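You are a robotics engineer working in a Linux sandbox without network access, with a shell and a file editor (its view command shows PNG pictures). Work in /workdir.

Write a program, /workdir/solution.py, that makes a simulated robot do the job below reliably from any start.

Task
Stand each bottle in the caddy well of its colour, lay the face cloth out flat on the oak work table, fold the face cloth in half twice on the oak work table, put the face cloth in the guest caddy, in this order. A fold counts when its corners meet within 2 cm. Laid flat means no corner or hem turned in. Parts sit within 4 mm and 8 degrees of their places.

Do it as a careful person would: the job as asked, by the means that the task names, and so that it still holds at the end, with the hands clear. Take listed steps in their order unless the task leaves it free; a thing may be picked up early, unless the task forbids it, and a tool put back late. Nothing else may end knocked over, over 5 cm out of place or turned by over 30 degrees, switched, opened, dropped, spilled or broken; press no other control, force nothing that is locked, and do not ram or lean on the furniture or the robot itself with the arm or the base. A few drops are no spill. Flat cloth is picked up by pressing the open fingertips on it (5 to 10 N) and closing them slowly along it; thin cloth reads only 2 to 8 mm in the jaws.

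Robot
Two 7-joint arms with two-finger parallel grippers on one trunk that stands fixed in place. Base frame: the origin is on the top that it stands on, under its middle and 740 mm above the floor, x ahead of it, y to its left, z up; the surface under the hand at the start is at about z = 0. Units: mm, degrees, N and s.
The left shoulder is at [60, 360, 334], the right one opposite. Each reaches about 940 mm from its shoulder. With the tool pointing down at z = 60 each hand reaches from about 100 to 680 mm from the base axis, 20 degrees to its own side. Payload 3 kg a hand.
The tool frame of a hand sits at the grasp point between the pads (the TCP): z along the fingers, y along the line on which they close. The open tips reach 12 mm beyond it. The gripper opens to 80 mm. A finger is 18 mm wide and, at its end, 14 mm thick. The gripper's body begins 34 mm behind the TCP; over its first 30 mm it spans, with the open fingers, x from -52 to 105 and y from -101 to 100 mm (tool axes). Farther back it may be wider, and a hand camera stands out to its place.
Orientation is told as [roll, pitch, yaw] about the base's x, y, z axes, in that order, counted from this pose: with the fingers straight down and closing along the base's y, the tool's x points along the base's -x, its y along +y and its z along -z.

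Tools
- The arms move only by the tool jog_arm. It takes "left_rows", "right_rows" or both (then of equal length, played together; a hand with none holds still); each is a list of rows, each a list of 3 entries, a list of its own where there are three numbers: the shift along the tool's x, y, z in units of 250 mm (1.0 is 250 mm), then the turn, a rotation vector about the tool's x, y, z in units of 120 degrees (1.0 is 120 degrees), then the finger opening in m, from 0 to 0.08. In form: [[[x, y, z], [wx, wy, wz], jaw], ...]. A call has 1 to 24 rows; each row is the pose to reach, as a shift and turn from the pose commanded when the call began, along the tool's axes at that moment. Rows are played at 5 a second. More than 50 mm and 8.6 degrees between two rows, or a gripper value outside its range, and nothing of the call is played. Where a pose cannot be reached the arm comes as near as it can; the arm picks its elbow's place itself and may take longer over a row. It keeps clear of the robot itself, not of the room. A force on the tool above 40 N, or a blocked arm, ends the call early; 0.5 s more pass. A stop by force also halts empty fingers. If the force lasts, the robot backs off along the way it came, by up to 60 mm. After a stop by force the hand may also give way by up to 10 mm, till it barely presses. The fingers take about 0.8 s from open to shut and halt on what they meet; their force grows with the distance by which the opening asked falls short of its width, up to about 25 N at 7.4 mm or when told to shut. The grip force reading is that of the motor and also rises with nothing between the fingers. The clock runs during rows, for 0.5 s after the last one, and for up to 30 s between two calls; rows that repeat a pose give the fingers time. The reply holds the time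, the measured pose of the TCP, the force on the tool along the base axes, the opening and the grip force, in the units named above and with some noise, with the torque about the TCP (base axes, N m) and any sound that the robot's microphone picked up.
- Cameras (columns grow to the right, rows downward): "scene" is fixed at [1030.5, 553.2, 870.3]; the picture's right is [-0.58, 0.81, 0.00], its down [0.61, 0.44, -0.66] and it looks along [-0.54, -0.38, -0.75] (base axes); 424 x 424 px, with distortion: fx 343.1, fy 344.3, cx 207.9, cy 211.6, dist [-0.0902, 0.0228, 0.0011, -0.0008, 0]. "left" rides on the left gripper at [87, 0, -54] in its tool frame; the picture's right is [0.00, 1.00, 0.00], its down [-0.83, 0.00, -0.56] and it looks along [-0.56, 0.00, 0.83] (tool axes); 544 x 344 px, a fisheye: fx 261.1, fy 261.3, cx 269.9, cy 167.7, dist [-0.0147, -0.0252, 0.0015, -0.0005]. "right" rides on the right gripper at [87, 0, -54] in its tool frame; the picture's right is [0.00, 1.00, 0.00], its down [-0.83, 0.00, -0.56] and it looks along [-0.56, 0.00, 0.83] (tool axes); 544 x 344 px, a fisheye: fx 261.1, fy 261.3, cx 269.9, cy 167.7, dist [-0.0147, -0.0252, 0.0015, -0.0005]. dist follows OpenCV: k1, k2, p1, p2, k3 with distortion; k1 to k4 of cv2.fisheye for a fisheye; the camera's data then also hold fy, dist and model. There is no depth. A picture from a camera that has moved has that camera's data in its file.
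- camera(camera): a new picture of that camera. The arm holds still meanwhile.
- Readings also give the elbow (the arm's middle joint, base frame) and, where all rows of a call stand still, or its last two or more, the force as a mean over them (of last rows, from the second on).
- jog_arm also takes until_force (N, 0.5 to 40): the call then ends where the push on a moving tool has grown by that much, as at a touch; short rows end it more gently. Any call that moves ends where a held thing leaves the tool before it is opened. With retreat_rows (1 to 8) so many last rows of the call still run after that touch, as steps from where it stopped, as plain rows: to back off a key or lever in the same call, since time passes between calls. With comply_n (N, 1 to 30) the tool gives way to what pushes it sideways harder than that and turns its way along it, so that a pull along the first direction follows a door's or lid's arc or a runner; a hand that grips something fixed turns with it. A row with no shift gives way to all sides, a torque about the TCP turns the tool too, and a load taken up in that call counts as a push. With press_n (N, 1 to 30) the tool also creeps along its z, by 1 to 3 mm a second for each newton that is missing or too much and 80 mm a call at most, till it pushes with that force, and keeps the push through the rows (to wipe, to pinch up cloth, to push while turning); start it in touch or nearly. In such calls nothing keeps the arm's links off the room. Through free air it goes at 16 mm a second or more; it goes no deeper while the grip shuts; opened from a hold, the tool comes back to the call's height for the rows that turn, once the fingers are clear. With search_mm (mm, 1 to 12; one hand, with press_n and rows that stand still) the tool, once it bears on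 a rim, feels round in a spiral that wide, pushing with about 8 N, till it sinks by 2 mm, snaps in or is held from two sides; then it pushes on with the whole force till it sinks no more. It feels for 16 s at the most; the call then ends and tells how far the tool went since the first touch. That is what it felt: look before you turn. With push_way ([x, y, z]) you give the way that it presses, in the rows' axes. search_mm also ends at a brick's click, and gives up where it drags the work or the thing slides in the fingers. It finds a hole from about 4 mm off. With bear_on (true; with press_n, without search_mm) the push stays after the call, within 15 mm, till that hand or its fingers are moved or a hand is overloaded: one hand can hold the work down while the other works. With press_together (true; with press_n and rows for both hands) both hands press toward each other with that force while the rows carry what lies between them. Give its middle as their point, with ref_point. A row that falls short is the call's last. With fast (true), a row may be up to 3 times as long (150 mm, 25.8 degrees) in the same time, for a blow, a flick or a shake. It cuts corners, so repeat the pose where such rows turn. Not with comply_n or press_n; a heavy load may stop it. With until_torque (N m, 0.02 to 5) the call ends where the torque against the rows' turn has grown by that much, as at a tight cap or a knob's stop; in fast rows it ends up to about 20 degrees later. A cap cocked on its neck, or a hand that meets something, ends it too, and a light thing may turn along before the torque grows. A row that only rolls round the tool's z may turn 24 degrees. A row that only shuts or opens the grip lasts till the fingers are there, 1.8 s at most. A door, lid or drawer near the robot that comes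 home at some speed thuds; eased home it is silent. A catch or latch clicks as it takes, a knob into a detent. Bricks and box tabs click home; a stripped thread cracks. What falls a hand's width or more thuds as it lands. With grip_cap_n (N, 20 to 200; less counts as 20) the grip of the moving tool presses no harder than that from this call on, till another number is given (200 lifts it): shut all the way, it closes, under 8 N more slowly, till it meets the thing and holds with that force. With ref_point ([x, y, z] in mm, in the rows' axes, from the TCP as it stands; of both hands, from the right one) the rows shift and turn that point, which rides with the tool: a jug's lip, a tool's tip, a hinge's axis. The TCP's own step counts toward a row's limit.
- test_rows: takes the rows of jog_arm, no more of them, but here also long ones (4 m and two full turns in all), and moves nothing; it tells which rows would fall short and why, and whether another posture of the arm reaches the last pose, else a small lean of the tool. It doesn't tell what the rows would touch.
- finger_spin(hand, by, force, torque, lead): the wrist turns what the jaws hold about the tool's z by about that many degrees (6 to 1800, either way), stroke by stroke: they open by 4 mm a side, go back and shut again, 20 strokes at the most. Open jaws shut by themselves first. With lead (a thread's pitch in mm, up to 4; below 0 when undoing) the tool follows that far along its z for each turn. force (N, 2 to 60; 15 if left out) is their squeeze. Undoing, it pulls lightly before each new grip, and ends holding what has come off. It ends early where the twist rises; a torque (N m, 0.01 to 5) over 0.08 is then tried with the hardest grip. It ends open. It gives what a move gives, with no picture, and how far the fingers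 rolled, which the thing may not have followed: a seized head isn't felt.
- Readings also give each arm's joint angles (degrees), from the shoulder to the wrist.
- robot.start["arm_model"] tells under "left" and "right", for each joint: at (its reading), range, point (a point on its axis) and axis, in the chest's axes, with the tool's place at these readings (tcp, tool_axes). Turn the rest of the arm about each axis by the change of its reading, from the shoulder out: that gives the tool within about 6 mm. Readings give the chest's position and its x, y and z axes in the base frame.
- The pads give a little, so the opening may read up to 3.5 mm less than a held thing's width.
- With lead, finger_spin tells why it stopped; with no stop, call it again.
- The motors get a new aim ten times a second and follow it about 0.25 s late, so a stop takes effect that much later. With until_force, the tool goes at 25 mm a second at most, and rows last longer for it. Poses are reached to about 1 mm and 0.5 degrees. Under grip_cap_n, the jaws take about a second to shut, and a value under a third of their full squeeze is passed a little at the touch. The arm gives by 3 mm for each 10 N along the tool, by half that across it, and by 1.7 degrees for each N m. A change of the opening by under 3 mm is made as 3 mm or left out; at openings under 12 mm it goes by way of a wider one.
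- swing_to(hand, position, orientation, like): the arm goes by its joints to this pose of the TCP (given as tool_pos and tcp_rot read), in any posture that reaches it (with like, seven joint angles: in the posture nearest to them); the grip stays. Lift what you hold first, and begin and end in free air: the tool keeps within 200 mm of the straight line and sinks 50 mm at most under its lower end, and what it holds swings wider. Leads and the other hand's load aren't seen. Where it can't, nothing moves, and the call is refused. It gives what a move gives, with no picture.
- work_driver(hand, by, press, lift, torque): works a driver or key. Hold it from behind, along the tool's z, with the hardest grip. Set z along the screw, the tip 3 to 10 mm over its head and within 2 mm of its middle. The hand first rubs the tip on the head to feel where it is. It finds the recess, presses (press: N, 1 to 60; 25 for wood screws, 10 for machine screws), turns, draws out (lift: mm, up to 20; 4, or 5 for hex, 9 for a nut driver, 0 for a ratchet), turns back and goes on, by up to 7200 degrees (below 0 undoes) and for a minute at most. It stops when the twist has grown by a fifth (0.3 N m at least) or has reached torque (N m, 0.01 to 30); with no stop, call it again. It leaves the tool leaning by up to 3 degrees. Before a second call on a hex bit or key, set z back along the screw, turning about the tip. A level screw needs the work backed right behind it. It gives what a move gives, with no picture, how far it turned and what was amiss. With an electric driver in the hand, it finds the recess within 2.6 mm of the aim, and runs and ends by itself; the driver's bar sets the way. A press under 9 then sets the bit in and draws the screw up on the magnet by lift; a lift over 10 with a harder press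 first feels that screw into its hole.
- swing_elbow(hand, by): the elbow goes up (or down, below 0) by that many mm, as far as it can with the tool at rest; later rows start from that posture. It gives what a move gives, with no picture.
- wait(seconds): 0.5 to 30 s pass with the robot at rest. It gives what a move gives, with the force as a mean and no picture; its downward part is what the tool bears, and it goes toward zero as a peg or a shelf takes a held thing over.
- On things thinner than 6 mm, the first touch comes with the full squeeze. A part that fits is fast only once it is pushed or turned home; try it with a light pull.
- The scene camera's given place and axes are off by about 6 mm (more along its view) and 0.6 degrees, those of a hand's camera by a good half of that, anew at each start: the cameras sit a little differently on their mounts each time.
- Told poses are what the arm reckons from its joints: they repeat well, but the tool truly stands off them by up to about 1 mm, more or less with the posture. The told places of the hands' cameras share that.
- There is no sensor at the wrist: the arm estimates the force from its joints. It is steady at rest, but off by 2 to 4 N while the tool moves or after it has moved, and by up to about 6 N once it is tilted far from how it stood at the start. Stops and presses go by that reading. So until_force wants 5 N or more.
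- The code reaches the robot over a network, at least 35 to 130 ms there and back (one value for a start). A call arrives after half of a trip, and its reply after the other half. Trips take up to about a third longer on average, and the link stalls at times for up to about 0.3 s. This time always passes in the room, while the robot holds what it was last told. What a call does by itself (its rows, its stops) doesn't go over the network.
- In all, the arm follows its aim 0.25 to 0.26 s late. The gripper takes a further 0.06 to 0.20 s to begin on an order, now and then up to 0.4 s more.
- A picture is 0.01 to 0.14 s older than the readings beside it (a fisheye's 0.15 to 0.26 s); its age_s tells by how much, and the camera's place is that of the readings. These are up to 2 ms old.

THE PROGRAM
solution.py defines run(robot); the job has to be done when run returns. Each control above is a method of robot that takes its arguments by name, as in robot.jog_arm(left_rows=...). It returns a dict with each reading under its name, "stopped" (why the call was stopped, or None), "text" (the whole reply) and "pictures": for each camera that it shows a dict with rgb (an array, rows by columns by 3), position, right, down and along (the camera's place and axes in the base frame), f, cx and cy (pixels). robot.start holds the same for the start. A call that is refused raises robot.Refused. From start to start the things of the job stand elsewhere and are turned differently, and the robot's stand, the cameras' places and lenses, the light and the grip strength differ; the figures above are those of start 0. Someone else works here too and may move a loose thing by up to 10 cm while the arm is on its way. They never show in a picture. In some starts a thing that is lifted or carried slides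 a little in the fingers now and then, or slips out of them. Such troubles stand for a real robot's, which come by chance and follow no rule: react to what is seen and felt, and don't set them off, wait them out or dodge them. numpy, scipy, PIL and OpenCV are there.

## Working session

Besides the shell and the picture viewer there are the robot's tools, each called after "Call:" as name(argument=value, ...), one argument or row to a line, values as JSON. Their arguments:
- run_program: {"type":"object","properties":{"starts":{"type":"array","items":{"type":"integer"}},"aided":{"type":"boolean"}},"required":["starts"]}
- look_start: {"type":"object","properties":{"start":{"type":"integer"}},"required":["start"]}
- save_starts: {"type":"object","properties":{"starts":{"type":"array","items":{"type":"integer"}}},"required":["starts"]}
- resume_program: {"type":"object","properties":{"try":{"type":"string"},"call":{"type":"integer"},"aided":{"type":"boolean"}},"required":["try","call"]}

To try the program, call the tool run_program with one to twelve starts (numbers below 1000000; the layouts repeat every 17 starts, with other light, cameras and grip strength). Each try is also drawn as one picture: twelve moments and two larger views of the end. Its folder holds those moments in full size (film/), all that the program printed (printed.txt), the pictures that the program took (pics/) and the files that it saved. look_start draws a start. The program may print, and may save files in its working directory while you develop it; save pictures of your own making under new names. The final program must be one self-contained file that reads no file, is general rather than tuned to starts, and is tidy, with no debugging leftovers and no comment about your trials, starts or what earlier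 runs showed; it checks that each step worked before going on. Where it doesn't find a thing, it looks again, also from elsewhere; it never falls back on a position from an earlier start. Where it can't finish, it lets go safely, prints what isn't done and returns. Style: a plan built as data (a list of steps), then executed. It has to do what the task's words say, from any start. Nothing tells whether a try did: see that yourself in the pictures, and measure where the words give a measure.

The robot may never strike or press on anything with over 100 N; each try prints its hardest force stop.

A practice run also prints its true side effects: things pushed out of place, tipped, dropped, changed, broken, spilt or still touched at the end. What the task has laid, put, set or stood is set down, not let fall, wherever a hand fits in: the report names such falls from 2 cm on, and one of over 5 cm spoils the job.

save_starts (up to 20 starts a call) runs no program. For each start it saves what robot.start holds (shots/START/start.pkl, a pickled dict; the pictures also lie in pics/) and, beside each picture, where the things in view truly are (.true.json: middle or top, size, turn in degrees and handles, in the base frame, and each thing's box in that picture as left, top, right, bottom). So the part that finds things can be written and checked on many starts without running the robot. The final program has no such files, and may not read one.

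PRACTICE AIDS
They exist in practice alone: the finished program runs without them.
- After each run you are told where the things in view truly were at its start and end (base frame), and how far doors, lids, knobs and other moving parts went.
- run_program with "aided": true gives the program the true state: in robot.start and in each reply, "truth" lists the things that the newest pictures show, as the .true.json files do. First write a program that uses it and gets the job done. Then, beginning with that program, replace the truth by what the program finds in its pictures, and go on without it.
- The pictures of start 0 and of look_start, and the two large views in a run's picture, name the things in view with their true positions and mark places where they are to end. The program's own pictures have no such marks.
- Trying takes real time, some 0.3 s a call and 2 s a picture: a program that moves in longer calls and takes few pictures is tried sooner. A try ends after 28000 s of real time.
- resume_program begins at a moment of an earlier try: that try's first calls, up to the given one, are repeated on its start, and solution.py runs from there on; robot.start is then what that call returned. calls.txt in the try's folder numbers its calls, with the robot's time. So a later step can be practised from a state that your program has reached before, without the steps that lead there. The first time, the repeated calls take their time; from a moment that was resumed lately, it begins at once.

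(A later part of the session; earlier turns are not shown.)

```bash
cd /workdir; cat src/80_clothwork.py
```

```text
# ---------------------------------------------------------------- the job: the cloth

@dataclass
class Nip:
    """A way to pinch up an edge of cloth."""
    opening: float
    outside: float          # how far beyond the edge the outer finger comes down
    tilt: float             # roll that puts the outer finger lower
    scoop: float            # 1: the inner finger keeps its place while the jaws close; 0: both move alike


TOP_LAYER = Nip(42, 14, 0, 0)
UPPER_HEM = Nip(56, 30, 0, 0)           # draws the upper of two hems out into the jaws
ONE_LAYER = Nip(36, 4, 4, 1)
TWO_LAYERS = Nip(48, 4, 9, 1)
CORNER = Nip(48, 10, 0, 0)
WORK_X, WORK_BESIDE = 420.0, 360.0      # where the cloth is worked on: ahead of the robot and beside the caddy's middle
FAR_X = 640.0                           # where the hands lay down the hem by which they have drawn the cloth out
WAIT_BESIDE = 240.0                     # where the folded cloth lies beside the bay's middle before it goes in
STROKE_HEIGHT = 31.5                    # of the TCP, with the fingertips bearing on the folded cloth in the caddy
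HEM_INSET = 18.0                        # from a hem's end to where a hand takes it
# A stiff hem reaches on past the fingers, so a folding hand lets go so far short of the other edge and so far along it.
FIRST_FOLD_END = {"left": (25.0, 9.0), "right": (29.0, 11.0)}
SECOND_FOLD_END = (39.0, 3.0)
BARE_HEM, BARE_HEM_EXTRA = 3.6, 6.0     # jaws this narrow hold a hem without a pleat, which reaches that much farther


@dataclass
class Edge:
    """A place on an edge of the cloth, and how a hand comes to it."""
    point: np.ndarray
    inward: np.ndarray
    yaw: float
    pitch: float = 0.0

    def tool(self, nip, z):
        side = np.sign(heading(self.yaw + 90) @ self.inward)
        p = pose(self.point + (nip.opening / 2 - nip.outside) * self.inward, z, self.yaw, self.pitch, side * nip.tilt)
        p[:2] -= 12 * axes(p)[:2, 2]
        return p


def hem_edges(run, insets=(HEM_INSET, HEM_INSET)):
    """The places for both hands near the ends of an anticlockwise stretch of the rim."""
    along = unit(run[-1] - run[0])
    ends = [run[np.argmin(np.abs((run - end) @ along - inset))] for end, inset in ((run[0], insets[0]), (run[-1], -insets[1]))]
    right, left = sorted(ends, key=lambda end: end[1])
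    return {"left": Edge(left, across(along), bearing(right - left)), "right": Edge(right, across(along), bearing(left - right))}


def arc(start, end, height, count=14):
    """Poses along a bow from one pose to another."""
    t = np.linspace(0, 1, count + 1)[1:, None]
    change = np.concatenate([end[:5] - start[:5], [wrap(end[5] - start[5])]])
    return start + change * (0.5 * t + 0.25 * (1 - np.cos(np.pi * t))) + np.sin(np.pi * t) * [0, 0, height, 0, 0, 0]


class ClothWork:
    def __init__(self, rig, bottles):
        self.rig, self.bottles = rig, bottles
        self.outline = None
        self.expected = None                    # where its middle should be after the last move
        self.landing = None                     # of a fresh fold: which corners it ends on, the corners before it, its way
        self.last_held = []                     # where the hands held it last
        self.hem_tries = 0                      # since the cloth last lay flat or was taken by a corner
        self.hem_nip = TOP_LAYER
        self.empty_nips = 0
        self.refolded = False

    @property
    def caddy(self):
        return self.bottles.caddy

    @property
    def work_y(self):
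        return self.caddy.bay[1] + WORK_BESIDE

    # ------------------------------------------------------------ looking

    def survey(self, z=6.0):
        """Trace the cloth from above, moving the camera until all of it shows."""
        places = [] if self.expected is None else [self.expected]
        places += [(340, self.work_y - 60), (540, self.work_y), (400, 300), self.caddy.bay]
        for _ in range(6):
            if not places:
                break
            x, y = places.pop(0)
            lookout = pose((max(x + 20, 340), y), 320, 0, 17)
            while stretch("right", lookout) > STRETCH[1] - 20:
                lookout -= pose(10 * heading(azimuth("right", lookout)), 0, 0, 1.5)
            outline = trace_cloth(self.rig.look_from("right", lookout), z)
            if outline and outline.whole:
                self.outline, self.expected = outline, outline.middle
                return outline
            if outline:
                places.insert(0, outline.middle + 40 * unit(outline.middle - (x, y)))
        raise Failure("the cloth was not found")

    def found(self):
        return self.outline is not None

    def lies_flat(self):
        """Whether it is spread out, and that where both hands can fold it."""
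        if not self.survey().is_rectangle(CLOTH_SIDE, CLOTH_SIDE, 13, 19):
            return False
        edges, ends = self.first_fold_way()
        return self.can_nip(edges, ONE_LAYER) and all(self.within_reach(hand, 64, end) for hand, end in ends.items())

    def corners_meet(self, overhang):
        """False if the fold that was just made juts out by more than `overhang` beyond the corners it was laid onto.

        Folding may also drag the whole cloth a little, so a doubtful fold is made anew only once.
        """
        if self.landing is None:
            return True
        (which, corners, way), self.landing = self.landing, None
        note("overhang", ((self.outline.quad()[0] - corners)[which] @ way).max())
        meet = ((self.outline.quad()[0] - corners)[which] @ way).max() < (19 if self.refolded else overhang)
        self.refolded |= not meet
        return meet

    def is_halved(self):
        ok = self.survey(10).is_rectangle(CLOTH_SIDE / 2, CLOTH_SIDE + 4, 14, 16) and self.corners_meet(13)
        gaps("FOLD1", ok)
        return ok

    def is_quartered(self):
        """Whether it lies folded twice on the table, clear of the caddy."""
        quartered = self.survey(15).is_rectangle(154, 154, 13, 20) and self.corners_meet(16)
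        gaps("FOLD2", quartered)
        return quartered and self.caddy.local(self.outline.rim)[1].min() > CADDY_HALF_WIDTH

    def is_beside_caddy(self):
        """Whether it lies folded, square to the bay and in line with it."""
        self.bottles.follow_caddy()
        outline = self.survey(15)
        out, left = self.caddy.local(outline.middle)
        in_line = abs(out + BAY_BEHIND) < 30 and 20 < left < WAIT_BESIDE + 30 and abs(outline.direction() - self.caddy.yaw) < 12
        gaps("BESIDE", in_line)
        return in_line and outline.is_rectangle(152, 152, 20, 22)

    def is_in_caddy(self):
        self.bottles.follow_caddy()
        ok = self.survey(20).is_rectangle(149, 149, 29, 32) and self.caddy.in_bay(self.outline.rim).all()
        gaps("STOWED", ok, self.outline.middle - self.caddy.bay)
        return ok

    def top_lag(self):
        """How far the stowed cloth's uppermost corner lies from those below it, toward the wells and to the right."""
        corner, out, left = self.outline.quad()[0][3], heading(self.caddy.yaw), heading(self.caddy.yaw + 90)
        view = self.rig.look_from("right", pose(corner + 63 * out, 120, self.caddy.yaw, 20))
        lag = np.array([top_layer_lag(view, corner, -out, -left), top_layer_lag(view, corner, left, out)])
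        gaps("LAG", lag)
        return lag

    def is_squared_up(self):
        return length(self.top_lag()) < 17

    # ------------------------------------------------------------ handling

    def within_reach(self, hand, opening, *poses):
        margins = ((self.bottles.obstacles(None), 9), (self.caddy.rims(), 2))
        return reaches(hand, *poses) and all(hand_room(p, opening, points) > room for p in poses for points, room in margins)

    def can_nip(self, edges, nip):
        return all(self.within_reach(hand, nip.opening, edge.tool(nip, 15), edge.tool(nip, 110)) for hand, edge in edges.items())

    def come_down(self, goals, opening, thickness):
        """Bring the open fingertips onto the cloth, having looked that it still lies where it lay."""
        rig = self.rig
        if len(goals) == 1:
            rig.make_way_for(*goals)
        rig.travel({hand: at_level(goal, 110) for hand, goal in goals.items()}, 110, jaw=opening)
        watcher = "right" if "right" in goals else "left"
        if not self.outline.still_there(rig.look(watcher), goals[watcher][:2]):
            raise Setback("the cloth has been moved")
        rig.move({hand: at_level(goal, thickness + 22) for hand, goal in goals.items()})
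        for hand, goal in goals.items():
            rig.touch(hand, at_level(goal, 8), 5, 4)

    def pinch(self, edges, nip, thickness):
        rig = self.rig
        self.come_down({hand: edge.tool(nip, 0) for hand, edge in edges.items()}, nip.opening, thickness)
        openings = [nip.opening] * 4 + list(np.arange(nip.opening - 4, 13, -4)) + [0] * 3
        follow = [nip.scoop * (nip.opening - max(opening, 10)) / 2 for opening in openings]
        tracks = {hand: [(shifted(rig.pose(hand), by * edge.inward), opening) for by, opening in zip(follow, openings)]
                  for hand, edge in edges.items()}
        if not rig.play(tracks, press_n=7):
            rig.grip(edges, 0)
        note("nip", [(round(float(rig.pose(h)[2]), 1), rig.width(h)) for h in edges])
        if min(rig.width(hand) for hand in edges) < 2:
            self.empty_nips += 1
            raise Setback("the fingers closed on nothing")
        self.empty_nips = 0

    def release(self, outward, opening):
        """Open so that the inner finger stays where it is, and lift the hand."""
        rig = self.rig
        openings = list(np.arange(20, opening + 1, 11)) + [opening] * 2
        rig.play({hand: [(shifted(rig.pose(hand), (jaw - rig.width(hand)) / 2 * way), jaw) for jaw in openings]
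                  for hand, way in outward.items()})
        rig.move({hand: raised(rig.pose(hand), 70) for hand in outward}, step=25)

    def slide(self, point, way, goal, new_way):
        """Press on the cloth at a point and slide it to a goal, turning the direction `way` on it to `new_way`.

        False if neither hand can.
        """
        rig = self.rig
        options = [(hand, pose(point, 20, way + turn, pitch), pose(goal, 20, way + turn + wrap(new_way - way), pitch))
                   for pitch in (0, 20) for turn in (0, 180, 90, -90) for hand in HANDS]
        options.sort(key=lambda option: max(115, *(abs(wrist_turn(option[0], p)) for p in option[1:])) + option[1][4])
        for hand, start, end in options:
            if self.within_reach(hand, 80, *np.linspace(start, end, 30)):
                break
        else:
            return False
        note("slide", hand, start, end)
        start[:2] -= 12 * axes(start)[:2, 2]
        end[:2] -= 12 * axes(end)[:2, 2]
        self.come_down({hand: start}, 80, 30)
        self.expected = self.expected + goal - point
        rig.move({hand: at_level(end, rig.pose(hand)[2])}, step=15, press_n=4, rest=1)
        rig.move({hand: at_level(end, 110)})
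        return True

    def slide_square(self, goal, yaw):
        if not self.slide(self.outline.quad()[0].mean(0), self.outline.direction(), goal, yaw):
            raise Setback("the cloth cannot be slid")

    def lay_out(self, grips, far, way, hanging):
        """Lift the cloth until it hangs free, and lay it down by drawing it along a way until its held end is at `far`.

        `grips` gives each hand's place beside that end, and its yaw.
        """
        rig = self.rig
        path = [(-0.86, 1.13), (-0.96, 1.06), (-0.93, 0.95), (-0.71, 0.7), (-0.43, 0.41), (-0.14, 0.13), (0.0, 0.0)]
        poses = {hand: [pose(far + aside * across(way) + along * hanging * way, 24 + up * hanging, yaw) for along, up in path]
                 for hand, (aside, yaw) in grips.items()}
        self.expected = far - 0.46 * hanging * way
        self.last_held = [far + aside * across(way) + 15 * way for aside, _ in grips.values()]
        rig.move({hand: at_level(rig.pose(hand), 120) for hand in grips}, step=25)
        rig.move({hand: poses[hand][0] for hand in grips}, step=30, rest=3)
        rig.move({hand: poses[hand][1:] for hand in grips}, step=25, rest=2)
        self.release({hand: way for hand in grips}, 64)

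    # ------------------------------------------------------------ spreading

    def was_held_at(self, point):
        return any(length(point - held) < 60 for held in self.last_held)

    def doubts_about(self, hem):
        """How unlike a whole hem an edge looks; having just been held counts against it too."""
        ends = hem[[0, -1]]
        odd_ends = sum(not self.outline.is_square_at(end) for end in ends)
        return odd_ends + 2 * (not 264 < length(ends[1] - ends[0]) < 318) + 2 * all(map(self.was_held_at, ends))

    def draw_out_by_hem(self, hem):
        """Hang the cloth up by a hem and draw it out. False if the hands cannot take that hem where it lies."""
        nip = (self.hem_nip, TWO_LAYERS)[self.empty_nips % 2]
        insets = [HEM_INSET if self.outline.is_square_at(end) else 2 * HEM_INSET for end in hem[[0, -1]]]
        edges, span = hem_edges(hem, insets), length(hem[-1] - hem[0])
        note("hem", hem[0], hem[-1], self.doubts_about(hem), self.can_nip(edges, nip))
        if edges["left"].point[1] - edges["right"].point[1] < max(130, 0.55 * span) or not self.can_nip(edges, nip):
            return False
        self.pinch(edges, nip, 25)
        self.hem_nip = UPPER_HEM
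        aside = ((CLOTH_SIDE if abs(span - CLOTH_SIDE) < 36 else span) - sum(insets)) / 2 + 1
        self.lay_out({"left": (aside, -90), "right": (-aside, 90)}, np.array([FAR_X, self.work_y]), heading(0), 280)
        return True

    def slide_hem_to_hands(self, hem):
        """Slide the cloth so that a hem lies across the work place. False if that cannot be done."""
        inward = across(unit(hem[-1] - hem[0]))
        depth = ((self.outline.rim - hem[0]) @ inward).max()
        inset, x = (50.0, WORK_X) if depth < 0.65 * CLOTH_SIDE else (depth / 2, FAR_X + 10 - CLOTH_SIDE / 2)
        point, new_way = (hem[0] + hem[-1]) / 2 + inset * inward, 180.0 if inward[0] < -0.3 else 0.0
        return self.slide(point, bearing(inward), np.array([x, self.work_y]), new_way)

    def draw_out_by_corner(self):
        """Hang the cloth up at or near the corner that juts out most, and draw it out along its diagonal."""
        outline, options = self.outline, []
        nip = (CORNER, TWO_LAYERS)[self.empty_nips % 2]
        for k, inset, hand, turn, pitch in itertools.product(outline.corners(), (0, 35, 70), HANDS, (90, -90), (0, 20)):
            inward = outline.inward(12)[k]
            edge = Edge(outline.rim[k] + inset * inward, inward, bearing(inward) + turn, pitch)
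            merit = length(edge.point - outline.middle) - inset - pitch / 4 - 0.02 * abs(wrist_turn(hand, edge.tool(nip, 0)))
            options += [(merit - 60 * self.was_held_at(edge.point), hand, edge, turn, way) for way in (45, -45)]
        for _, hand, edge, turn, way in sorted(options, key=lambda option: -option[0]):
            far, yaw = np.array([510.0, self.work_y]) + 185 * heading(way), way + 180 + turn
            if reaches(hand, pose(far, 24, yaw), pose(far - 380 * heading(way), 440, yaw)) and self.can_nip({hand: edge}, nip):
                note("corner", hand, edge.point, edge.yaw, way, "cloth")
                self.last_held = [edge.point]
                self.pinch({hand: edge}, nip, 25)
                return self.lay_out({hand: (0.0, yaw)}, far, heading(way), 395)
        raise Setback("no corner of the cloth is within reach")

    def spread(self):
        """Draw the cloth out by the likeliest hem, the nearest among equals, or by a corner where hems don't help.

        A doubtful hem will do once the cloth lies mostly open.
        """
        self.hem_tries += 1
        bearable = 3 if self.outline.area > 0.68 * CLOTH_SIDE ** 2 else 1
        hems = [hem for hem in self.outline.hems() if self.doubts_about(hem) <= bearable]
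        hems.sort(key=lambda hem: (self.doubts_about(hem), hem[:, 0].mean()))
        if self.hem_tries > 6 or not any(self.draw_out_by_hem(hem) or self.slide_hem_to_hands(hem) for hem in hems):
            self.hem_tries = 0
            self.draw_out_by_corner()

    # ------------------------------------------------------------ folding and stowing

    def first_fold_way(self):
        """Where both hands take the far hem, and their poses where they let it go over the near hem."""
        near_right, far_right, far_left, near_left = self.outline.quad()[0]
        ends = {hand: pose(edge.point + FIRST_FOLD_END[hand] @ np.array([edge.inward, across(edge.inward)]), 28, edge.yaw)
                for hand, edge in hem_edges(self.outline.run(near_left, near_right)).items()}
        return hem_edges(self.outline.run(far_right, far_left)), ends

    def fold_once(self):
        """Fold the far hem onto the near one."""
        rig = self.rig
        edges, ends = self.first_fold_way()
        way = heading(ends["right"][5] + 90)
        self.pinch(edges, ONE_LAYER, 8)
        self.landing, self.hem_tries = ([0, 3], self.outline.quad()[0], way), 0
        ends = {hand: shifted(end, -BARE_HEM_EXTRA * (rig.width(hand) < BARE_HEM) * way) for hand, end in ends.items()}
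        self.expected = self.expected + CLOTH_SIDE / 4 * way
        rig.move({hand: arc(rig.pose(hand), ends[hand], 80) for hand in HANDS}, rest=2)
        self.release({hand: way for hand in HANDS}, 64)

    def fold_again(self):
        """Fold the right end onto the left one, or first slide the cloth to where the hand has room for that."""
        rig = self.rig
        near_right, far_right, far_left, near_left = corners = self.outline.quad()[0]
        start, end = (near + 0.44 * (far - near) for near, far in ((near_right, far_right), (near_left, far_left)))
        way = unit(end - start)
        edges = {"right": Edge(start, way, bearing(way) - 90)}
        goal = pose(end - SECOND_FOLD_END @ np.array([way, across(way)]), 38, bearing(way) - 90)
        if not (self.can_nip(edges, TWO_LAYERS) and self.within_reach("right", 75, goal)):
            return self.slide_square(np.array([WORK_X, self.work_y + 10]), 0.0)
        self.pinch(edges, TWO_LAYERS, 14)
        self.expected, self.landing = self.expected + CLOTH_SIDE / 4 * way, ([3], corners, way)
        rig.move({"right": arc(rig.pose("right"), goal, 80)}, rest=2)
        self.release({"right": way}, 75)

    def slide_to_caddy(self):
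        self.bottles.follow_caddy()
        self.slide_square(self.caddy.point(-BAY_BEHIND, WAIT_BESIDE), self.caddy.yaw)

    def stow(self):
        """Draw the folded cloth low over the wall by its spine.

        Drawing rolls the upper half toward the spine, so the hand goes a little too far and ends with a push back.
        """
        rig, left = self.rig, heading(self.caddy.yaw + 90)
        corners = self.outline.quad()[0]
        self.pinch({"right": Edge(corners[:2].mean(0), left, self.caddy.yaw, 20)}, TWO_LAYERS, 30)
        here = rig.pose("right")
        there = shifted(here, self.caddy.bay - corners.mean(0))
        path = [(here, -10, 78), (there, 50, 78), (there, 0, 59), (there, -20, 32)]
        self.expected = self.caddy.bay
        rig.move({"right": [at_level(shifted(p, aside * left), z) for p, aside, z in path]}, step=15, rest=2)
        rig.move({"right": at_level(shifted(there, 3 * left), 32)}, step=6, rest=2)
        self.release({"right": 0.3 * left}, 53)

    def square_up(self):
        """Where stowing has drawn the top layer back, stroke it over the corners below it again."""
        rig, lag = self.rig, self.top_lag()
        if length(lag) < 14:
            return
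        out, left = heading(self.caddy.yaw), heading(self.caddy.yaw + 90)
        end = pose(self.outline.middle - 4 * out + 38 * left, STROKE_HEIGHT, self.caddy.yaw, 20)
        start = shifted(end, np.maximum(lag - (2, 6), 0) @ np.array([out, -1.3 * left]))
        rig.travel({"right": at_level(start, 70)}, 70, jaw=30, rest=0)
        rig.move({"right": start}, step=10, rest=2)
        note("stroke", end[:2] - start[:2], rig.state["right_force"])
        rig.move({"right": end}, step=3, rest=2)
        rig.move({"right": at_level(end, 70)}, step=15)
```

```bash
cd /workdir; cut -c1-260 runs/053_start322/log.txt | head -120
```

```text
[17s w35 c10 p5] calib [-2.26 -1.77 -0.09  0.33 -0.22  0.14] Caddy(middle=array([ 445.42, -324.24]), yaw=np.float64(0.04025609077237777), colours=['purple', 'pink', 'green', 'blue', 'orange']) 
[22s w42 c12 p6] survey orange [(np.float64(0.6), array([300., 390.])), (np.float64(0.44), array([305., 360.])), (np.float64(0.52), array([300., 395.]))] TRUE [306.0, 375.0] 5.0 tilt 0
[22s w43 c12 p6] survey green [(np.float64(0.72), array([455., 375.])), (np.float64(0.51), array([450., 360.])), (np.float64(0.59), array([460., 405.]))] TRUE [454.0, 372.0] 0.0 tilt 0
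[22s w43 c12 p6] survey blue [(np.float64(0.72), array([385., 260.])), (np.float64(0.53), array([385., 245.])), (np.float64(0.41), array([385., 270.]))] TRUE [388.0, 257.0] 5.0 tilt 0
[22s w44 c12 p6] survey purple [(np.float64(0.85), array([345., 325.])), (np.float64(0.61), array([345., 300.])), (np.float64(0.51), array([345., 345.]))] TRUE [347.0, 316.0] 5.0 tilt 0
[22s w45 c12 p6] survey pink [(np.float64(0.88), array([305., 260.])), (np.float64(0.76), array([310., 245.])), (np.float64(0.6), array([305., 270.]))] TRUE [308.0, 255.0] 5.0 tilt 0
[30s w56 c14 p7] hover pink right [ 0.    0.   90.04] 0.97 [307.02 256.39  36.6 ] [0. 0. 1.] TRUE [308.0, 255.0] 5.0 tilt 0
[42s w77 c20 p7] FAULT 
[42s w77 c20 p7] SETBACK stand bottle 1 of 5 in its well it slipped out of the fingers 
[43s w80 c21 p7] AGAIN stand bottle 1 of 5 in its well 
[48s w87 c23 p8] survey pink [(np.float64(0.82), array([390., -20.])), (np.float64(0.71), array([390., -20.])), (np.float64(0.71), array([410., -20.]))] TRUE [409.0, -20.0] 3.0 tilt 95
[53s w96 c25 p9] hover pink right [ 0.    0.   90.04] 1.0 [408.46 -17.26  22.75] [ 1.   -0.09 -0.02] TRUE [409.0, -20.0] 3.0 tilt 95
[57s w106 c27 p10] hover pink right [  0.     0.   174.74] 0.94 [409.47 -19.14  27.11] [ 1.   -0.05  0.01] TRUE [409.0, -20.0] 3.0 tilt 95
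[65s w126 c31 p10] set down pink [558.    48.    16.38   0.     0.   204.33] TRUE [408.0, -20.0] 4.0 tilt 93
[76s w183 c35 p10] AGAIN stand bottle 1 of 5 in its well 
[81s w191 c37 p11] hover blue right [ 0.    0.   90.04] 0.97 [387.3  258.01  43.54] [0. 0. 1.] TRUE [388.0, 257.0] 5.0 tilt 0
[96s w213 c45 p12] held blue 1.0 [ 0.    0.49 -0.77] -0.2 TRUE [447.0, -242.0] 105.0 tilt 0
[96s w214 c45 p12] well blue [0.02 0.14] TRUE [447.0, -242.0] 105.0 tilt 0
[96s w214 c45 p12] label blue 2 blue TRUE [447.0, -242.0] 105.0 tilt 0
[104s w229 c50 p12] down 0.21 
[107s w234 c53 p13] stands blue 0.97 [0.18 0.06 0.  ] 0.81 TRUE [446.0, -281.0] 5.0 tilt 0
[112s w242 c55 p14] hover purple right [ 0.    0.   90.04] 0.96 [345.89 317.38  43.42] [0. 0. 1.] TRUE [347.0, 316.0] 5.0 tilt 0
[124s w264 c61 p15] held purple 1.0 [ 0.    0.27 -1.11] -0.0 TRUE [442.0, -373.0] 105.0 tilt 0
[124s w264 c61 p15] well purple [ 0.29 -0.15] TRUE [442.0, -373.0] 105.0 tilt 0
[124s w264 c61 p15] label purple 3 purple TRUE [442.0, -373.0] 105.0 tilt 0
[132s w281 c66 p15] down 0.32 
[135s w286 c69 p16] stands purple 0.97 [ 0.15 -1.13  0.  ] 0.91 TRUE [446.0, -414.0] 5.0 tilt 0
[140s w295 c71 p17] hover pink right [   0.   -22.  -155.6] 0.72 [566.9   59.59  24.39] [ 0.6   0.79 -0.12] TRUE [570.0, 59.0] -4.0 tilt 124
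[143s w301 c73 p18] hover pink right [   0.     20.   -127.21] 0.76 [568.73  57.97  19.98] [ 0.4   0.92 -0.01] TRUE [570.0, 59.0] -4.0 tilt 124
[150s w312 c76 p19] hover pink right [ 0.    0.   66.32] 0.75 [563.11  44.48  35.42] [0. 0. 1.] TRUE [570.0, 59.0] -4.0 tilt 124
[154s w318 c78 p20] hover pink right [ 0.   0.  18.8] 0.73 [570.19  48.52  27.71] [-0.08  1.    0.  ] TRUE [570.0, 59.0] -4.0 tilt 124
[158s w326 c80 p21] hover pink right [ 0.    0.   94.71] 0.74 [561.94  67.64   8.27] [-0.54 -0.84  0.11] TRUE [570.0, 59.0] -4.0 tilt 124
[161s w332 c82 p22] hover pink right [ 0.    0.   57.18] 0.63 [565.99  43.85  35.34] [0. 0. 1.] TRUE [570.0, 59.0] -4.0 tilt 124
[161s w332 c82 p22] SETBACK stand bottle 3 of 5 in its well the pink bottle is hard to make out 
[163s w334 c83 p22] AGAIN stand bottle 3 of 5 in its well 
[166s w340 c85 p23] survey pink [(np.float64(0.53), array([575.,  45.])), (np.float64(0.33), array([565.,  45.])), (np.float64(0.63), array([575.,  60.]))] TRUE [570.0, 59.0] -4.0 tilt 124
[173s w351 c88 p24] hover green left [0.   0.   2.17] 0.97 [450.65 368.26  37.5 ] [0. 0. 1.] TRUE [454.0, 372.0] 0.0 tilt 0
[182s w366 c94 p24] set down green [534.   252.    56.5    0.     0.   -12.84] TRUE [454.0, 368.0] 0.0 tilt 0
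[190s w379 c98 p24] AGAIN stand bottle 3 of 5 in its well 
[199s w392 c101 p25] hover green right [ 0.    0.   90.04] 0.99 [536.93 252.54  39.48] [0. 0. 1.] TRUE [538.0, 252.0] 0.0 tilt 0
[212s w409 c108 p25] ! jog_arm ['heard: thud'] 
[214s w412 c109 p25] FAULT 
[214s w412 c109 p25] SETBACK stand bottle 3 of 5 in its well it slipped out of the fingers 
[216s w414 c110 p25] AGAIN stand bottle 3 of 5 in its well 
[220s w421 c112 p26] survey green [(np.float64(0.78), array([525., 185.])), (np.float64(0.53), array([520., 175.])), (np.float64(0.41), array([530., 190.]))] TRUE [526.0, 182.0] 0.0 tilt 0
[225s w429 c114 p27] hover green right [ 0.    0.   90.04] 0.99 [525.57 182.91  39.53] [0. 0. 1.] TRUE [526.0, 182.0] 0.0 tilt 0
[236s w447 c120 p28] held green 1.0 [ 0.    0.69 -1.52] -0.4 TRUE [444.0, -285.0] 100.0 tilt 0
[236s w447 c120 p28] well green [-0.4   0.37] TRUE [444.0, -285.0] 100.0 tilt 0
[236s w447 c120 p28] label green 5 green TRUE [444.0, -285.0] 100.0 tilt 0
[245s w463 c125 p28] down 2.15 
[248s w469 c128 p29] stands green 1.0 [0.7  0.89 0.  ] 0.98 TRUE [446.0, -324.0] 5.0 tilt 0
[252s w476 c130 p30] hover pink right [ 0.  0. 90.] 0.6 [557.49  44.13  26.63] [-0.61 -0.8  -0.01] TRUE [570.0, 59.0] -4.0 tilt 124
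[258s w485 c132 p31] hover pink right [  0.    20.   232.67] 0.84 [569.79  59.65  22.83] [ 0.39  0.92 -0.02] TRUE [570.0, 59.0] -4.0 tilt 124
[265s w496 c135 p32] hover pink right [ 0.    0.   67.24] 0.62 [564.16  46.13  33.87] [0. 0. 1.] TRUE [570.0, 59.0] -4.0 tilt 124
[269s w502 c137 p33] hover pink right [ 0.    0.   18.85] 0.61 [577.84  57.12   9.15] [-0.    1.   -0.05] TRUE [570.0, 59.0] -4.0 tilt 124
[273s w510 c139 p34] hover pink right [ 0.    0.   90.23] 0.65 [556.99  52.35  35.18] [0. 0. 1.] TRUE [570.0, 59.0] -4.0 tilt 124
[277s w517 c141 p35] hover pink right [ 0.   10.   59.68] 0.62 [568.38  50.2   36.42] [0. 0. 1.] TRUE [570.0, 59.0] -4.0 tilt 124
[277s w517 c141 p35] SETBACK stand bottle 4 of 5 in its well the pink bottle is hard to make out 
[278s w519 c142 p35] AGAIN stand bottle 4 of 5 in its well 
[282s w525 c144 p36] survey pink [(np.float64(0.49), array([575.,  45.])), (np.float64(0.35), array([565.,  45.])), (np.float64(0.63), array([575.,  60.]))] TRUE [570.0, 59.0] -4.0 tilt 124
[287s w532 c146 p37] hover pink right [ 0.  0. 90.] 0.62 [561.13  68.66   2.38] [-0.5  -0.86  0.07] TRUE [570.0, 59.0] -4.0 tilt 124
[293s w540 c148 p38] hover pink right [  0.    20.   239.68] 0.78 [568.72  57.5   39.56] [0. 0. 1.] TRUE [570.0, 59.0] -4.0 tilt 124
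[306s w564 c153 p38] SETBACK stand bottle 4 of 5 in its well the pink bottle was missed 
[306s w565 c154 p38] AGAIN stand bottle 4 of 5 in its well 
[310s w572 c156 p39] survey pink [(np.float64(0.46), array([580.,  50.])), (np.float64(0.29), array([570.,  45.])), (np.float64(0.64), array([580.,  65.]))] TRUE [575.0, 63.0] -5.0 tilt 117
[316s w578 c158 p40] hover pink right [ 0.  0. 90.] 0.72 [568.89  73.31   0.83] [-0.38 -0.91  0.15] TRUE [575.0, 63.0] -5.0 tilt 117
[318s w584 c160 p41] hover pink right [ 0.    0.   67.33] 0.63 [571.96  53.65  33.19] [0. 0. 1.] TRUE [575.0, 63.0] -5.0 tilt 117
[323s w590 c162 p42] hover pink right [  0.     0.   155.04] 0.84 [568.9   65.92  17.11] [ 0.62  0.78 -0.  ] TRUE [575.0, 63.0] -5.0 tilt 117
[327s w596 c164 p43] hover pink right [   0.     35.   -128.67] 0.86 [573.94  63.94  17.51] [ 0.31  0.95 -0.01] TRUE [575.0, 63.0] -5.0 tilt 117
[333s w606 c166 p44] hover pink right [ 0.    0.   71.72] 0.78 [567.86  45.76  37.54] [0. 0. 1.] TRUE [575.0, 63.0] -5.0 tilt 117
[337s w612 c168 p45] hover pink right [ 0.    0.   90.04] 0.71 [565.74  56.53  36.12] [0. 0. 1.] TRUE [575.0, 63.0] -5.0 tilt 117
[337s w612 c168 p45] SETBACK stand bottle 4 of 5 in its well the pink bottle is hard to make out 
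[339s w614 c169 p45] AGAIN stand bottle 4 of 5 in its well 
[343s w620 c171 p46] survey pink [(np.float64(0.46), array([580.,  50.])), (np.float64(0.28), array([570.,  45.])), (np.float64(0.63), array([580.,  65.]))] TRUE [575.0, 63.0] -5.0 tilt 117
[348s w627 c173 p47] hover pink right [ 0.  0. 90.] 0.59 [562.43  51.08  32.17] [0. 0. 1.] TRUE [575.0, 63.0] -5.0 tilt 117
[352s w633 c175 p48] hover pink right [ 0.    0.   50.04] 0.59 [576.58  58.81  17.56] [ 0.21  0.98 -0.05] TRUE [575.0, 63.0] -5.0 tilt 117
[355s w638 c177 p49] hover pink right [ 0.    0.   77.72] 0.66 [566.46  44.94  34.83] [0. 0. 1.] TRUE [575.0, 63.0] -5.0 tilt 117
[359s w643 c179 p50] hover pink right [ 0.    0.   18.64] 0.72 [588.44  68.28   3.58] [ 0.02  1.   -0.09] TRUE [575.0, 63.0] -5.0 tilt 117
[363s w649 c181 p51] hover pink right [ 0.    0.   88.78] 0.79 [568.69  72.64   4.49] [ 0.47  0.88 -0.11] TRUE [575.0, 63.0] -5.0 tilt 117
[366s w653 c183 p52] hover pink right [ 0.   20.   62.08] 0.83 [577.4   65.19   5.94] [ 0.24  0.97 -0.02] TRUE [575.0, 63.0] -5.0 tilt 117
[366s w653 c183 p52] SETBACK stand bottle 4 of 5 in its well the pink bottle is hard to make out 
[368s w655 c184 p52] AGAIN stand bottle 4 of 5 in its well 
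[371s w660 c186 p53] survey pink [(np.float64(0.45), array([580.,  50.])), (np.float64(0.29), array([570.,  45.])), (np.float64(0.62), array([580.,  65.]))] TRUE [575.0, 63.0] -5.0 tilt 117
[376s w667 c188 p54] hover pink right [ 0.  0. 90.] 0.69 [566.68  44.1   63.06] [0. 0. 1.] TRUE [575.0, 63.0] -5.0 tilt 117
[380s w673 c190 p55] hover pink right [ 0.    0.   50.04] 0.57 [575.38  53.72  35.85] [0. 0. 1.] TRUE [575.0, 63.0] -5.0 tilt 117
[384s w679 c192 p56] hover pink right [  0.     0.   155.04] 0.88 [568.24  66.43  16.4 ] [ 0.64  0.77 -0.  ] TRUE [575.0, 63.0] -5.0 tilt 117
[388s w685 c194 p57] hover pink right [   0.     35.   -129.67] 0.89 [573.82  64.69  19.96] [ 0.33  0.94 -0.02] TRUE [575.0, 63.0] -5.0 tilt 117
[395s w692 c196 p58] hover pink right [ 0.    0.   70.79] 0.81 [567.63  45.07  39.19] [0. 0. 1.] TRUE [575.0, 63.0] -5.0 tilt 117
[398s w697 c198 p59] hover pink right [ 0.    0.   90.04] 0.72 [566.09  56.78  34.89] [0. 0. 1.] TRUE [575.0, 63.0] -5.0 tilt 117
[398s w697 c198 p59] SETBACK stand bottle 4 of 5 in its well the pink bottle is hard to make out 
[400s w698 c199 p59] AGAIN stand bottle 4 of 5 in its well 
[404s w703 c201 p60] survey pink [(np.float64(0.46), array([580.,  50.])), (np.float64(0.29), array([570.,  45.])), (np.float64(0.65), array([580.,  65.]))] TRUE [575.0, 63.0] -5.0 tilt 117
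[409s w710 c203 p61] hover pink right [ 0.  0. 90.] 0.62 [566.38  44.85  61.35] [0. 0. 1.] TRUE [575.0, 63.0] -5.0 tilt 117
[413s w716 c205 p62] hover pink right [ 0.    0.   50.04] 0.59 [576.22  53.4   35.12] [0. 0. 1.] TRUE [575.0, 63.0] -5.0 tilt 117
[417s w722 c207 p63] hover pink right [  0.     0.   155.04] 0.83 [569.    66.37  17.54] [ 0.64  0.77 -0.  ] TRUE [575.0, 63.0] -5.0 tilt 117
[422s w727 c209 p64] hover pink right [   0.     35.   -129.56] 0.91 [574.04  64.34  19.3 ] [ 0.32  0.95 -0.01] TRUE [575.0, 63.0] -5.0 tilt 117
[433s w748 c213 p64] SETBACK stand bottle 4 of 5 in its well the pink bottle was missed 
[433s w749 c214 p64] AGAIN stand bottle 4 of 5 in its well 
[437s w756 c216 p65] survey pink [(np.float64(0.47), array([580.,  50.])), (np.float64(0.32), array([570.,  50.])), (np.float64(0.66), array([580.,  70.]))] TRUE [578.0, 67.0] -5.0 tilt 115
[442s w762 c218 p66] hover pink right [ 0.  0. 90.] 0.62 [567.61  55.22  32.65] [0. 0. 1.] TRUE [578.0, 67.0] -5.0 tilt 115
[446s w768 c220 p67] hover pink right [ 0.    0.   50.04] 0.71 [579.23  63.54  13.15] [-0.29 -0.95  0.13] TRUE [578.0, 67.0] -5.0 tilt 115
[449s w773 c222 p68] hover pink right [ 0.    0.   73.16] 0.59 [572.1   57.92  35.63] [0. 0. 1.] TRUE [578.0, 67.0] -5.0 tilt 115
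[452s w779 c224 p69] hover pink right [ 0.    0.   19.22] 0.74 [584.21  69.89   6.94] [ 0.21  0.97 -0.13] TRUE [578.0, 67.0] -5.0 tilt 115
[456s w785 c226 p70] hover pink right [ 0.    0.   77.94] 0.71 [571.27  54.21  36.  ] [0. 0. 1.] TRUE [578.0, 67.0] -5.0 tilt 115
[460s w789 c228 p71] hover pink right [ 0.   10.   59.01] 0.65 [572.09  55.51  37.43] [0. 0. 1.] TRUE [578.0, 67.0] -5.0 tilt 115
[460s w789 c228 p71] SETBACK stand bottle 4 of 5 in its well the pink bottle is hard to make out 
[461s w791 c229 p71] AGAIN stand bottle 4 of 5 in its well 
[465s w796 c231 p72] survey pink [(np.float64(0.46), array([580.,  50.])), (np.float64(0.32), array([570.,  50.])), (np.float64(0.67), array([580.,  70.]))] TRUE [578.0, 67.0] -5.0 tilt 115
[470s w803 c233 p73] hover pink right [ 0.  0. 90.] 0.65 [573.34  75.21   2.4 ] [-0.36 -0.92  0.11] TRUE [578.0, 67.0] -5.0 tilt 115
[473s w808 c235 p74] hover pink right [ 0.   20.   68.46] 0.78 [577.36  66.78  11.69] [ 0.29  0.96 -0.04] TRUE [578.0, 67.0] -5.0 tilt 115
[475s w813 c237 p75] hover pink right [ 0.    0.   73.07] 0.69 [571.26  53.29  40.48] [0. 0. 1.] TRUE [578.0, 67.0] -5.0 tilt 115
[479s w820 c239 p76] hover pink right [ 0.    0.   18.95] 0.67 [580.32  72.06  17.95] [ 0.08  1.   -0.01] TRUE [578.0, 67.0] -5.0 tilt 115
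[483s w827 c241 p77] hover pink right [ 0.   0.  85.2] 0.63 [571.27  67.6    1.71] [ 0.5   0.86 -0.13] TRUE [578.0, 67.0] -5.0 tilt 115
[490s w837 c243 p78] hover pink right [   0.      0.   -120.28] 0.9 [576.68  68.13  25.22] [ 0.36  0.93 -0.06] TRUE [578.0, 67.0] -5.0 tilt 115
[490s w837 c243 p78] SETBACK stand bottle 4 of 5 in its well the pink bottle is hard to make out 
[492s w839 c244 p78] AGAIN stand bottle 4 of 5 in its well 
[500s w852 c247 p79] survey pink [(np.float64(0.43), array([580.,  50.])), (np.float64(0.33), array([570.,  50.])), (np.float64(0.68), array([580.,  70.]))] TRUE [578.0, 67.0] -5.0 tilt 115
[505s w860 c249 p80] hover pink right [ 0.  0. 90.] 0.72 [570.51  68.23   0.61] [ 0.47  0.87 -0.12] TRUE [578.0, 67.0] -5.0 tilt 115
[508s w865 c251 p81] hover pink right [ 0.   20.   61.66] 0.82 [569.19  47.77  56.87] [0. 0. 1.] TRUE [578.0, 67.0] -5.0 tilt 115
[512s w870 c253 p82] hover pink right [ 0.    0.   90.04] 0.69 [568.07  60.05  35.39] [0. 0. 1.] TRUE [578.0, 67.0] -5.0 tilt 115
```

```bash
cd /workdir; cut -c1-300 runs/053_start321/log.txt | grep -v -E "survey|stands|down|well " | head -70
```

```text
[17s w34 c10 p5] calib [ 2.36  3.   -1.59 -0.27 -0.36  0.09] Caddy(middle=array([ 446.39, -424.73]), yaw=np.float64(0.05650959132712769), colours=['purple', 'pink', 'green', 'blue', 'orange']) 
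[29s w59 c14 p7] hover pink right [ 0.    0.   90.06] 0.97 [313.09 155.34  36.74] [0. 0. 1.] TRUE [313.0, 155.0] 5.0 tilt 0
[42s w80 c20 p8] held pink 0.98 [ 0.   -0.51 -0.46] -0.2 TRUE [448.0, -429.0] 105.0 tilt 0
[42s w80 c20 p8] label pink 2 pink TRUE [448.0, -429.0] 105.0 tilt 0
[59s w111 c30 p10] hover blue right [ 0.    0.   90.06] 0.85 [393.16 155.43  43.87] [0. 0. 1.] TRUE [393.0, 155.0] 5.0 tilt 0
[68s w125 c34 p10] ! jog_arm ['heard: thud'] 
[69s w126 c35 p10] FAULT 
[80s w146 c40 p12] hover purple right [ 0.    0.   90.06] 0.79 [353.25 215.51  43.6 ] [0. 0. 1.] TRUE [353.0, 215.0] 5.0 tilt 0
[96s w173 c48 p13] held purple 1.0 [-0.   -0.11 -0.08] 0.2 TRUE [442.0, -473.0] 101.0 tilt 0
[96s w173 c48 p13] label purple 11 purple TRUE [442.0, -473.0] 101.0 tilt 0
[113s w207 c58 p15] hover orange right [ 0.    0.   90.06] 1.0 [313.19 275.51  43.68] [0. 0. 1.] TRUE [313.0, 275.0] 5.0 tilt 0
[124s w223 c64 p15] ! jog_arm ['heard: thud'] 
[126s w225 c65 p15] FAULT 
[137s w247 c70 p17] hover green right [ 0.    0.   90.06] 0.81 [355.67 356.94  40.18] [0. 0. 1.] TRUE [355.0, 358.0] 0.0 tilt 0
[153s w272 c78 p18] held green 1.0 [ 0.   -0.55 -2.31] 0.1 TRUE [444.0, -385.0] 98.0 tilt 0
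[153s w272 c78 p18] label green 9 green TRUE [444.0, -385.0] 98.0 tilt 0
[166s w293 c86 p20] hover blue right [ 0.  0. 75.] 0.99 [426.33 -19.54  13.64] [0.21 0.98 0.  ] TRUE [426.0, -20.0] -2.0 tilt 90
[189s w339 c96 p21] hover blue right [   0.   -22.  -155.6] 0.99 [550.17  44.76  15.49] [0.91 0.41 0.04] TRUE [549.0, 44.0] -2.0 tilt 90
[212s w374 c105 p22] hover blue right [ 0.    0.   90.06] 0.96 [596.28  63.37  14.58] [-0.89 -0.45  0.05] TRUE [596.0, 63.0] 0.0 tilt 90
[217s w382 c107 p23] hover blue right [  0.   -22.    27.05] 0.95 [595.84  62.86  15.34] [-0.9  -0.43  0.04] TRUE [596.0, 63.0] 0.0 tilt 90
[244s w428 c118 p24] hover blue right [ 0.    0.   90.06] 0.94 [562.07  49.26  39.29] [0. 0. 1.] TRUE [562.0, 49.0] 0.0 tilt 0
[258s w451 c126 p25] held blue 1.0 [ 0.   -0.14 -1.38] 0.1 TRUE [445.0, -340.0] 97.0 tilt 0
[258s w451 c126 p25] label blue 1 blue TRUE [445.0, -340.0] 97.0 tilt 0
[271s w474 c133 p27] hover orange right [ 0.  0. 15.] 0.89 [395.78 336.3   15.07] [ 0.94  0.35 -0.03] TRUE [395.0, 336.0] -3.0 tilt 90
[275s w480 c134 p27] ! jog_arm ['right hand out of reach, approached as far as the arm can: row 9 (row 9: the arm is stretched; short by 4.0 mm and 6.0 degrees)'] 
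[277s w482 c136 p27] ! jog_arm ['right hand out of reach, approached as far as the arm can: row 2 (row 2: the arm is stretched; short by 25.0 mm and 0.0 degrees)'] 
[285s w496 c140 p29] hover orange right [ 0.  0. 15.] 0.87 [391.23 334.82  17.26] [ 0.94  0.34 -0.03] TRUE [395.0, 336.0] -3.0 tilt 90
[289s w501 c141 p29] ! jog_arm ['right hand out of reach, approached as far as the arm can: row 9 (row 9: the arm is stretched; short by 2.0 mm and 5.0 degrees)'] 
[291s w505 c143 p29] ! jog_arm ['right hand out of reach, approached as far as the arm can: row 2 (row 2: the arm is stretched; short by 26.0 mm and 0.0 degrees)'] 
[304s w524 c148 p31] hover orange right [   0.    0. -165.] 0.95 [397.02 336.43  16.09] [0.94 0.34 0.07] TRUE [395.0, 336.0] -3.0 tilt 90
[306s w530 c150 p32] hover orange right [   0.     20.   -160.04] 1.0 [395.75 336.5   14.56] [0.94 0.35 0.05] TRUE [395.0, 336.0] -3.0 tilt 90
[327s w559 c160 p34] hover orange right [ 0.  0. 15.] 0.91 [393.79 342.31  14.42] [ 0.94  0.35 -0.02] TRUE [393.0, 342.0] -2.0 tilt 90
[335s w572 c163 p35] hover orange right [   0.     20.   -159.75] 0.71 [393.69 342.56  20.79] [-0.9  -0.43 -0.07] TRUE [393.0, 342.0] -2.0 tilt 90
[338s w577 c165 p36] hover orange right [  0.    35.   205.79] 1.0 [393.26 342.41  13.23] [0.94 0.35 0.04] TRUE [393.0, 342.0] -2.0 tilt 90
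[341s w582 c167 p37] hover orange right [   0.     20.   -159.48] 0.99 [393.75 342.44  14.64] [0.94 0.35 0.06] TRUE [393.0, 342.0] -2.0 tilt 90
[362s w609 c177 p39] hover orange right [ 0.  0. 15.] 0.96 [393.22 342.42  14.89] [ 0.94  0.35 -0.03] TRUE [393.0, 342.0] -2.0 tilt 90
[369s w618 c180 p40] hover orange right [   0.     20.   -159.45] 0.99 [394.18 342.56  15.46] [0.93 0.35 0.07] TRUE [393.0, 342.0] -2.0 tilt 90
[390s w646 c190 p42] hover orange right [ 0.  0. 15.] 0.87 [393.09 342.42  15.38] [ 0.94  0.35 -0.03] TRUE [393.0, 342.0] -2.0 tilt 90
[394s w650 c191 p42] ! jog_arm ['right hand out of reach, approached as far as the arm can: row 8 (row 8: the arm is stretched; short by 2.0 mm and 6.0 degrees)'] 
[396s w652 c193 p42] ! jog_arm ['right hand out of reach, approached as far as the arm can: row 2 (row 2: the arm is stretched; short by 25.0 mm and 0.0 degrees)'] 
[404s w665 c197 p44] hover orange right [ 0.  0. 15.] 0.97 [393.64 342.28  14.32] [ 0.94  0.35 -0.02] TRUE [393.0, 342.0] -2.0 tilt 90
[412s w675 c200 p45] hover orange right [   0.     20.   -159.41] 0.99 [394.   342.42  14.89] [0.94 0.35 0.06] TRUE [393.0, 342.0] -2.0 tilt 90
[433s w698 c210 p47] hover orange right [ 0.  0. 15.] 0.96 [393.13 341.99  14.2 ] [ 0.93  0.35 -0.01] TRUE [393.0, 342.0] -2.0 tilt 90
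[441s w708 c213 p48] hover orange right [   0.     20.   -159.21] 0.97 [393.68 342.41  15.  ] [0.94 0.35 0.06] TRUE [393.0, 342.0] -2.0 tilt 90
[462s w731 c223 p50] hover orange right [ 0.  0. 15.] 0.95 [393.47 342.27  14.39] [ 0.94  0.35 -0.02] TRUE [393.0, 342.0] -2.0 tilt 90
[470s w740 c226 p51] hover orange right [   0.     20.   -159.26] 0.99 [393.78 342.34  14.93] [0.93 0.35 0.06] TRUE [393.0, 342.0] -2.0 tilt 90
[492s w765 c236 p53] hover orange right [ 0.  0. 15.] 1.0 [393.5  342.07  14.37] [ 0.94  0.35 -0.01] TRUE [393.0, 342.0] -2.0 tilt 90
[500s w778 c239 p54] hover orange right [   0.     20.   -159.33] 1.0 [393.97 342.56  14.98] [0.94 0.35 0.06] TRUE [393.0, 342.0] -2.0 tilt 90
[520s w803 c249 p56] hover orange right [ 0.  0. 15.] 0.87 [393.66 342.37  14.78] [ 0.94  0.35 -0.04] TRUE [393.0, 342.0] -2.0 tilt 90
[524s w806 c250 p56] ! jog_arm ['right hand out of reach, approached as far as the arm can: row 8 (row 8: the arm is stretched; short by 2.0 mm and 8.0 degrees)'] 
[526s w809 c252 p56] ! jog_arm ['right hand out of reach, approached as far as the arm can: row 2 (row 2: the arm is stretched; short by 25.0 mm and 0.0 degrees)'] 
[534s w821 c256 p58] hover orange right [ 0.  0. 15.] 0.88 [392.8  342.01  14.55] [ 0.94  0.35 -0.03] TRUE [393.0, 342.0] -2.0 tilt 90
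[538s w824 c257 p58] ! jog_arm ['right hand out of reach, approached as far as the arm can: row 8 (row 8: the arm is stretched; short by 3.0 mm and 4.0 degrees)'] 
[540s w827 c259 p58] ! jog_arm ['right hand out of reach, approached as far as the arm can: row 2 (row 2: the arm is stretched; short by 26.0 mm and 0.0 degrees)'] 
[548s w840 c263 p60] hover orange right [ 0.  0. 15.] 0.87 [393.52 342.38  15.25] [ 0.94  0.35 -0.04] TRUE [393.0, 342.0] -2.0 tilt 90
[552s w844 c264 p60] ! jog_arm ['right hand out of reach, approached as far as the arm can: row 8 (row 8: the arm is stretched; short by 2.0 mm and 7.0 degrees)'] 
[554s w847 c266 p60] ! jog_arm ['right hand out of reach, approached as far as the arm can: row 2 (row 2: the arm is stretched; short by 25.0 mm and 0.0 degrees)'] 
[562s w863 c270 p62] hover orange right [ 0.  0. 15.] 0.96 [393.31 341.97  14.27] [ 0.93  0.35 -0.02] TRUE [393.0, 342.0] -2.0 tilt 90
[570s w873 c273 p63] hover orange right [   0.     20.   -159.24] 0.97 [394.88 343.17  17.9 ] [0.93 0.35 0.1 ] TRUE [393.0, 342.0] -2.0 tilt 90
[589s w903 c282 p64] hover orange right [   0.    -22.   -155.63] 0.99 [548.95  43.61  15.58] [0.91 0.42 0.04] TRUE [548.0, 43.0] -2.0 tilt 90
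[613s w943 c292 p65] hover orange right [ 0.    0.   90.06] 0.97 [561.99  49.44  39.27] [0. 0. 1.] TRUE [562.0, 50.0] 0.0 tilt 0
[626s w962 c299 p66] held orange 1.0 [-0.   -0.15 -1.52] -0.1 TRUE [447.0, -297.0] 99.0 tilt 0
[626s w962 c299 p66] label orange 0 orange TRUE [447.0, -297.0] 99.0 tilt 0
[642s w990 c309 p68] caddy [-1.91  0.15] -0.19 
```

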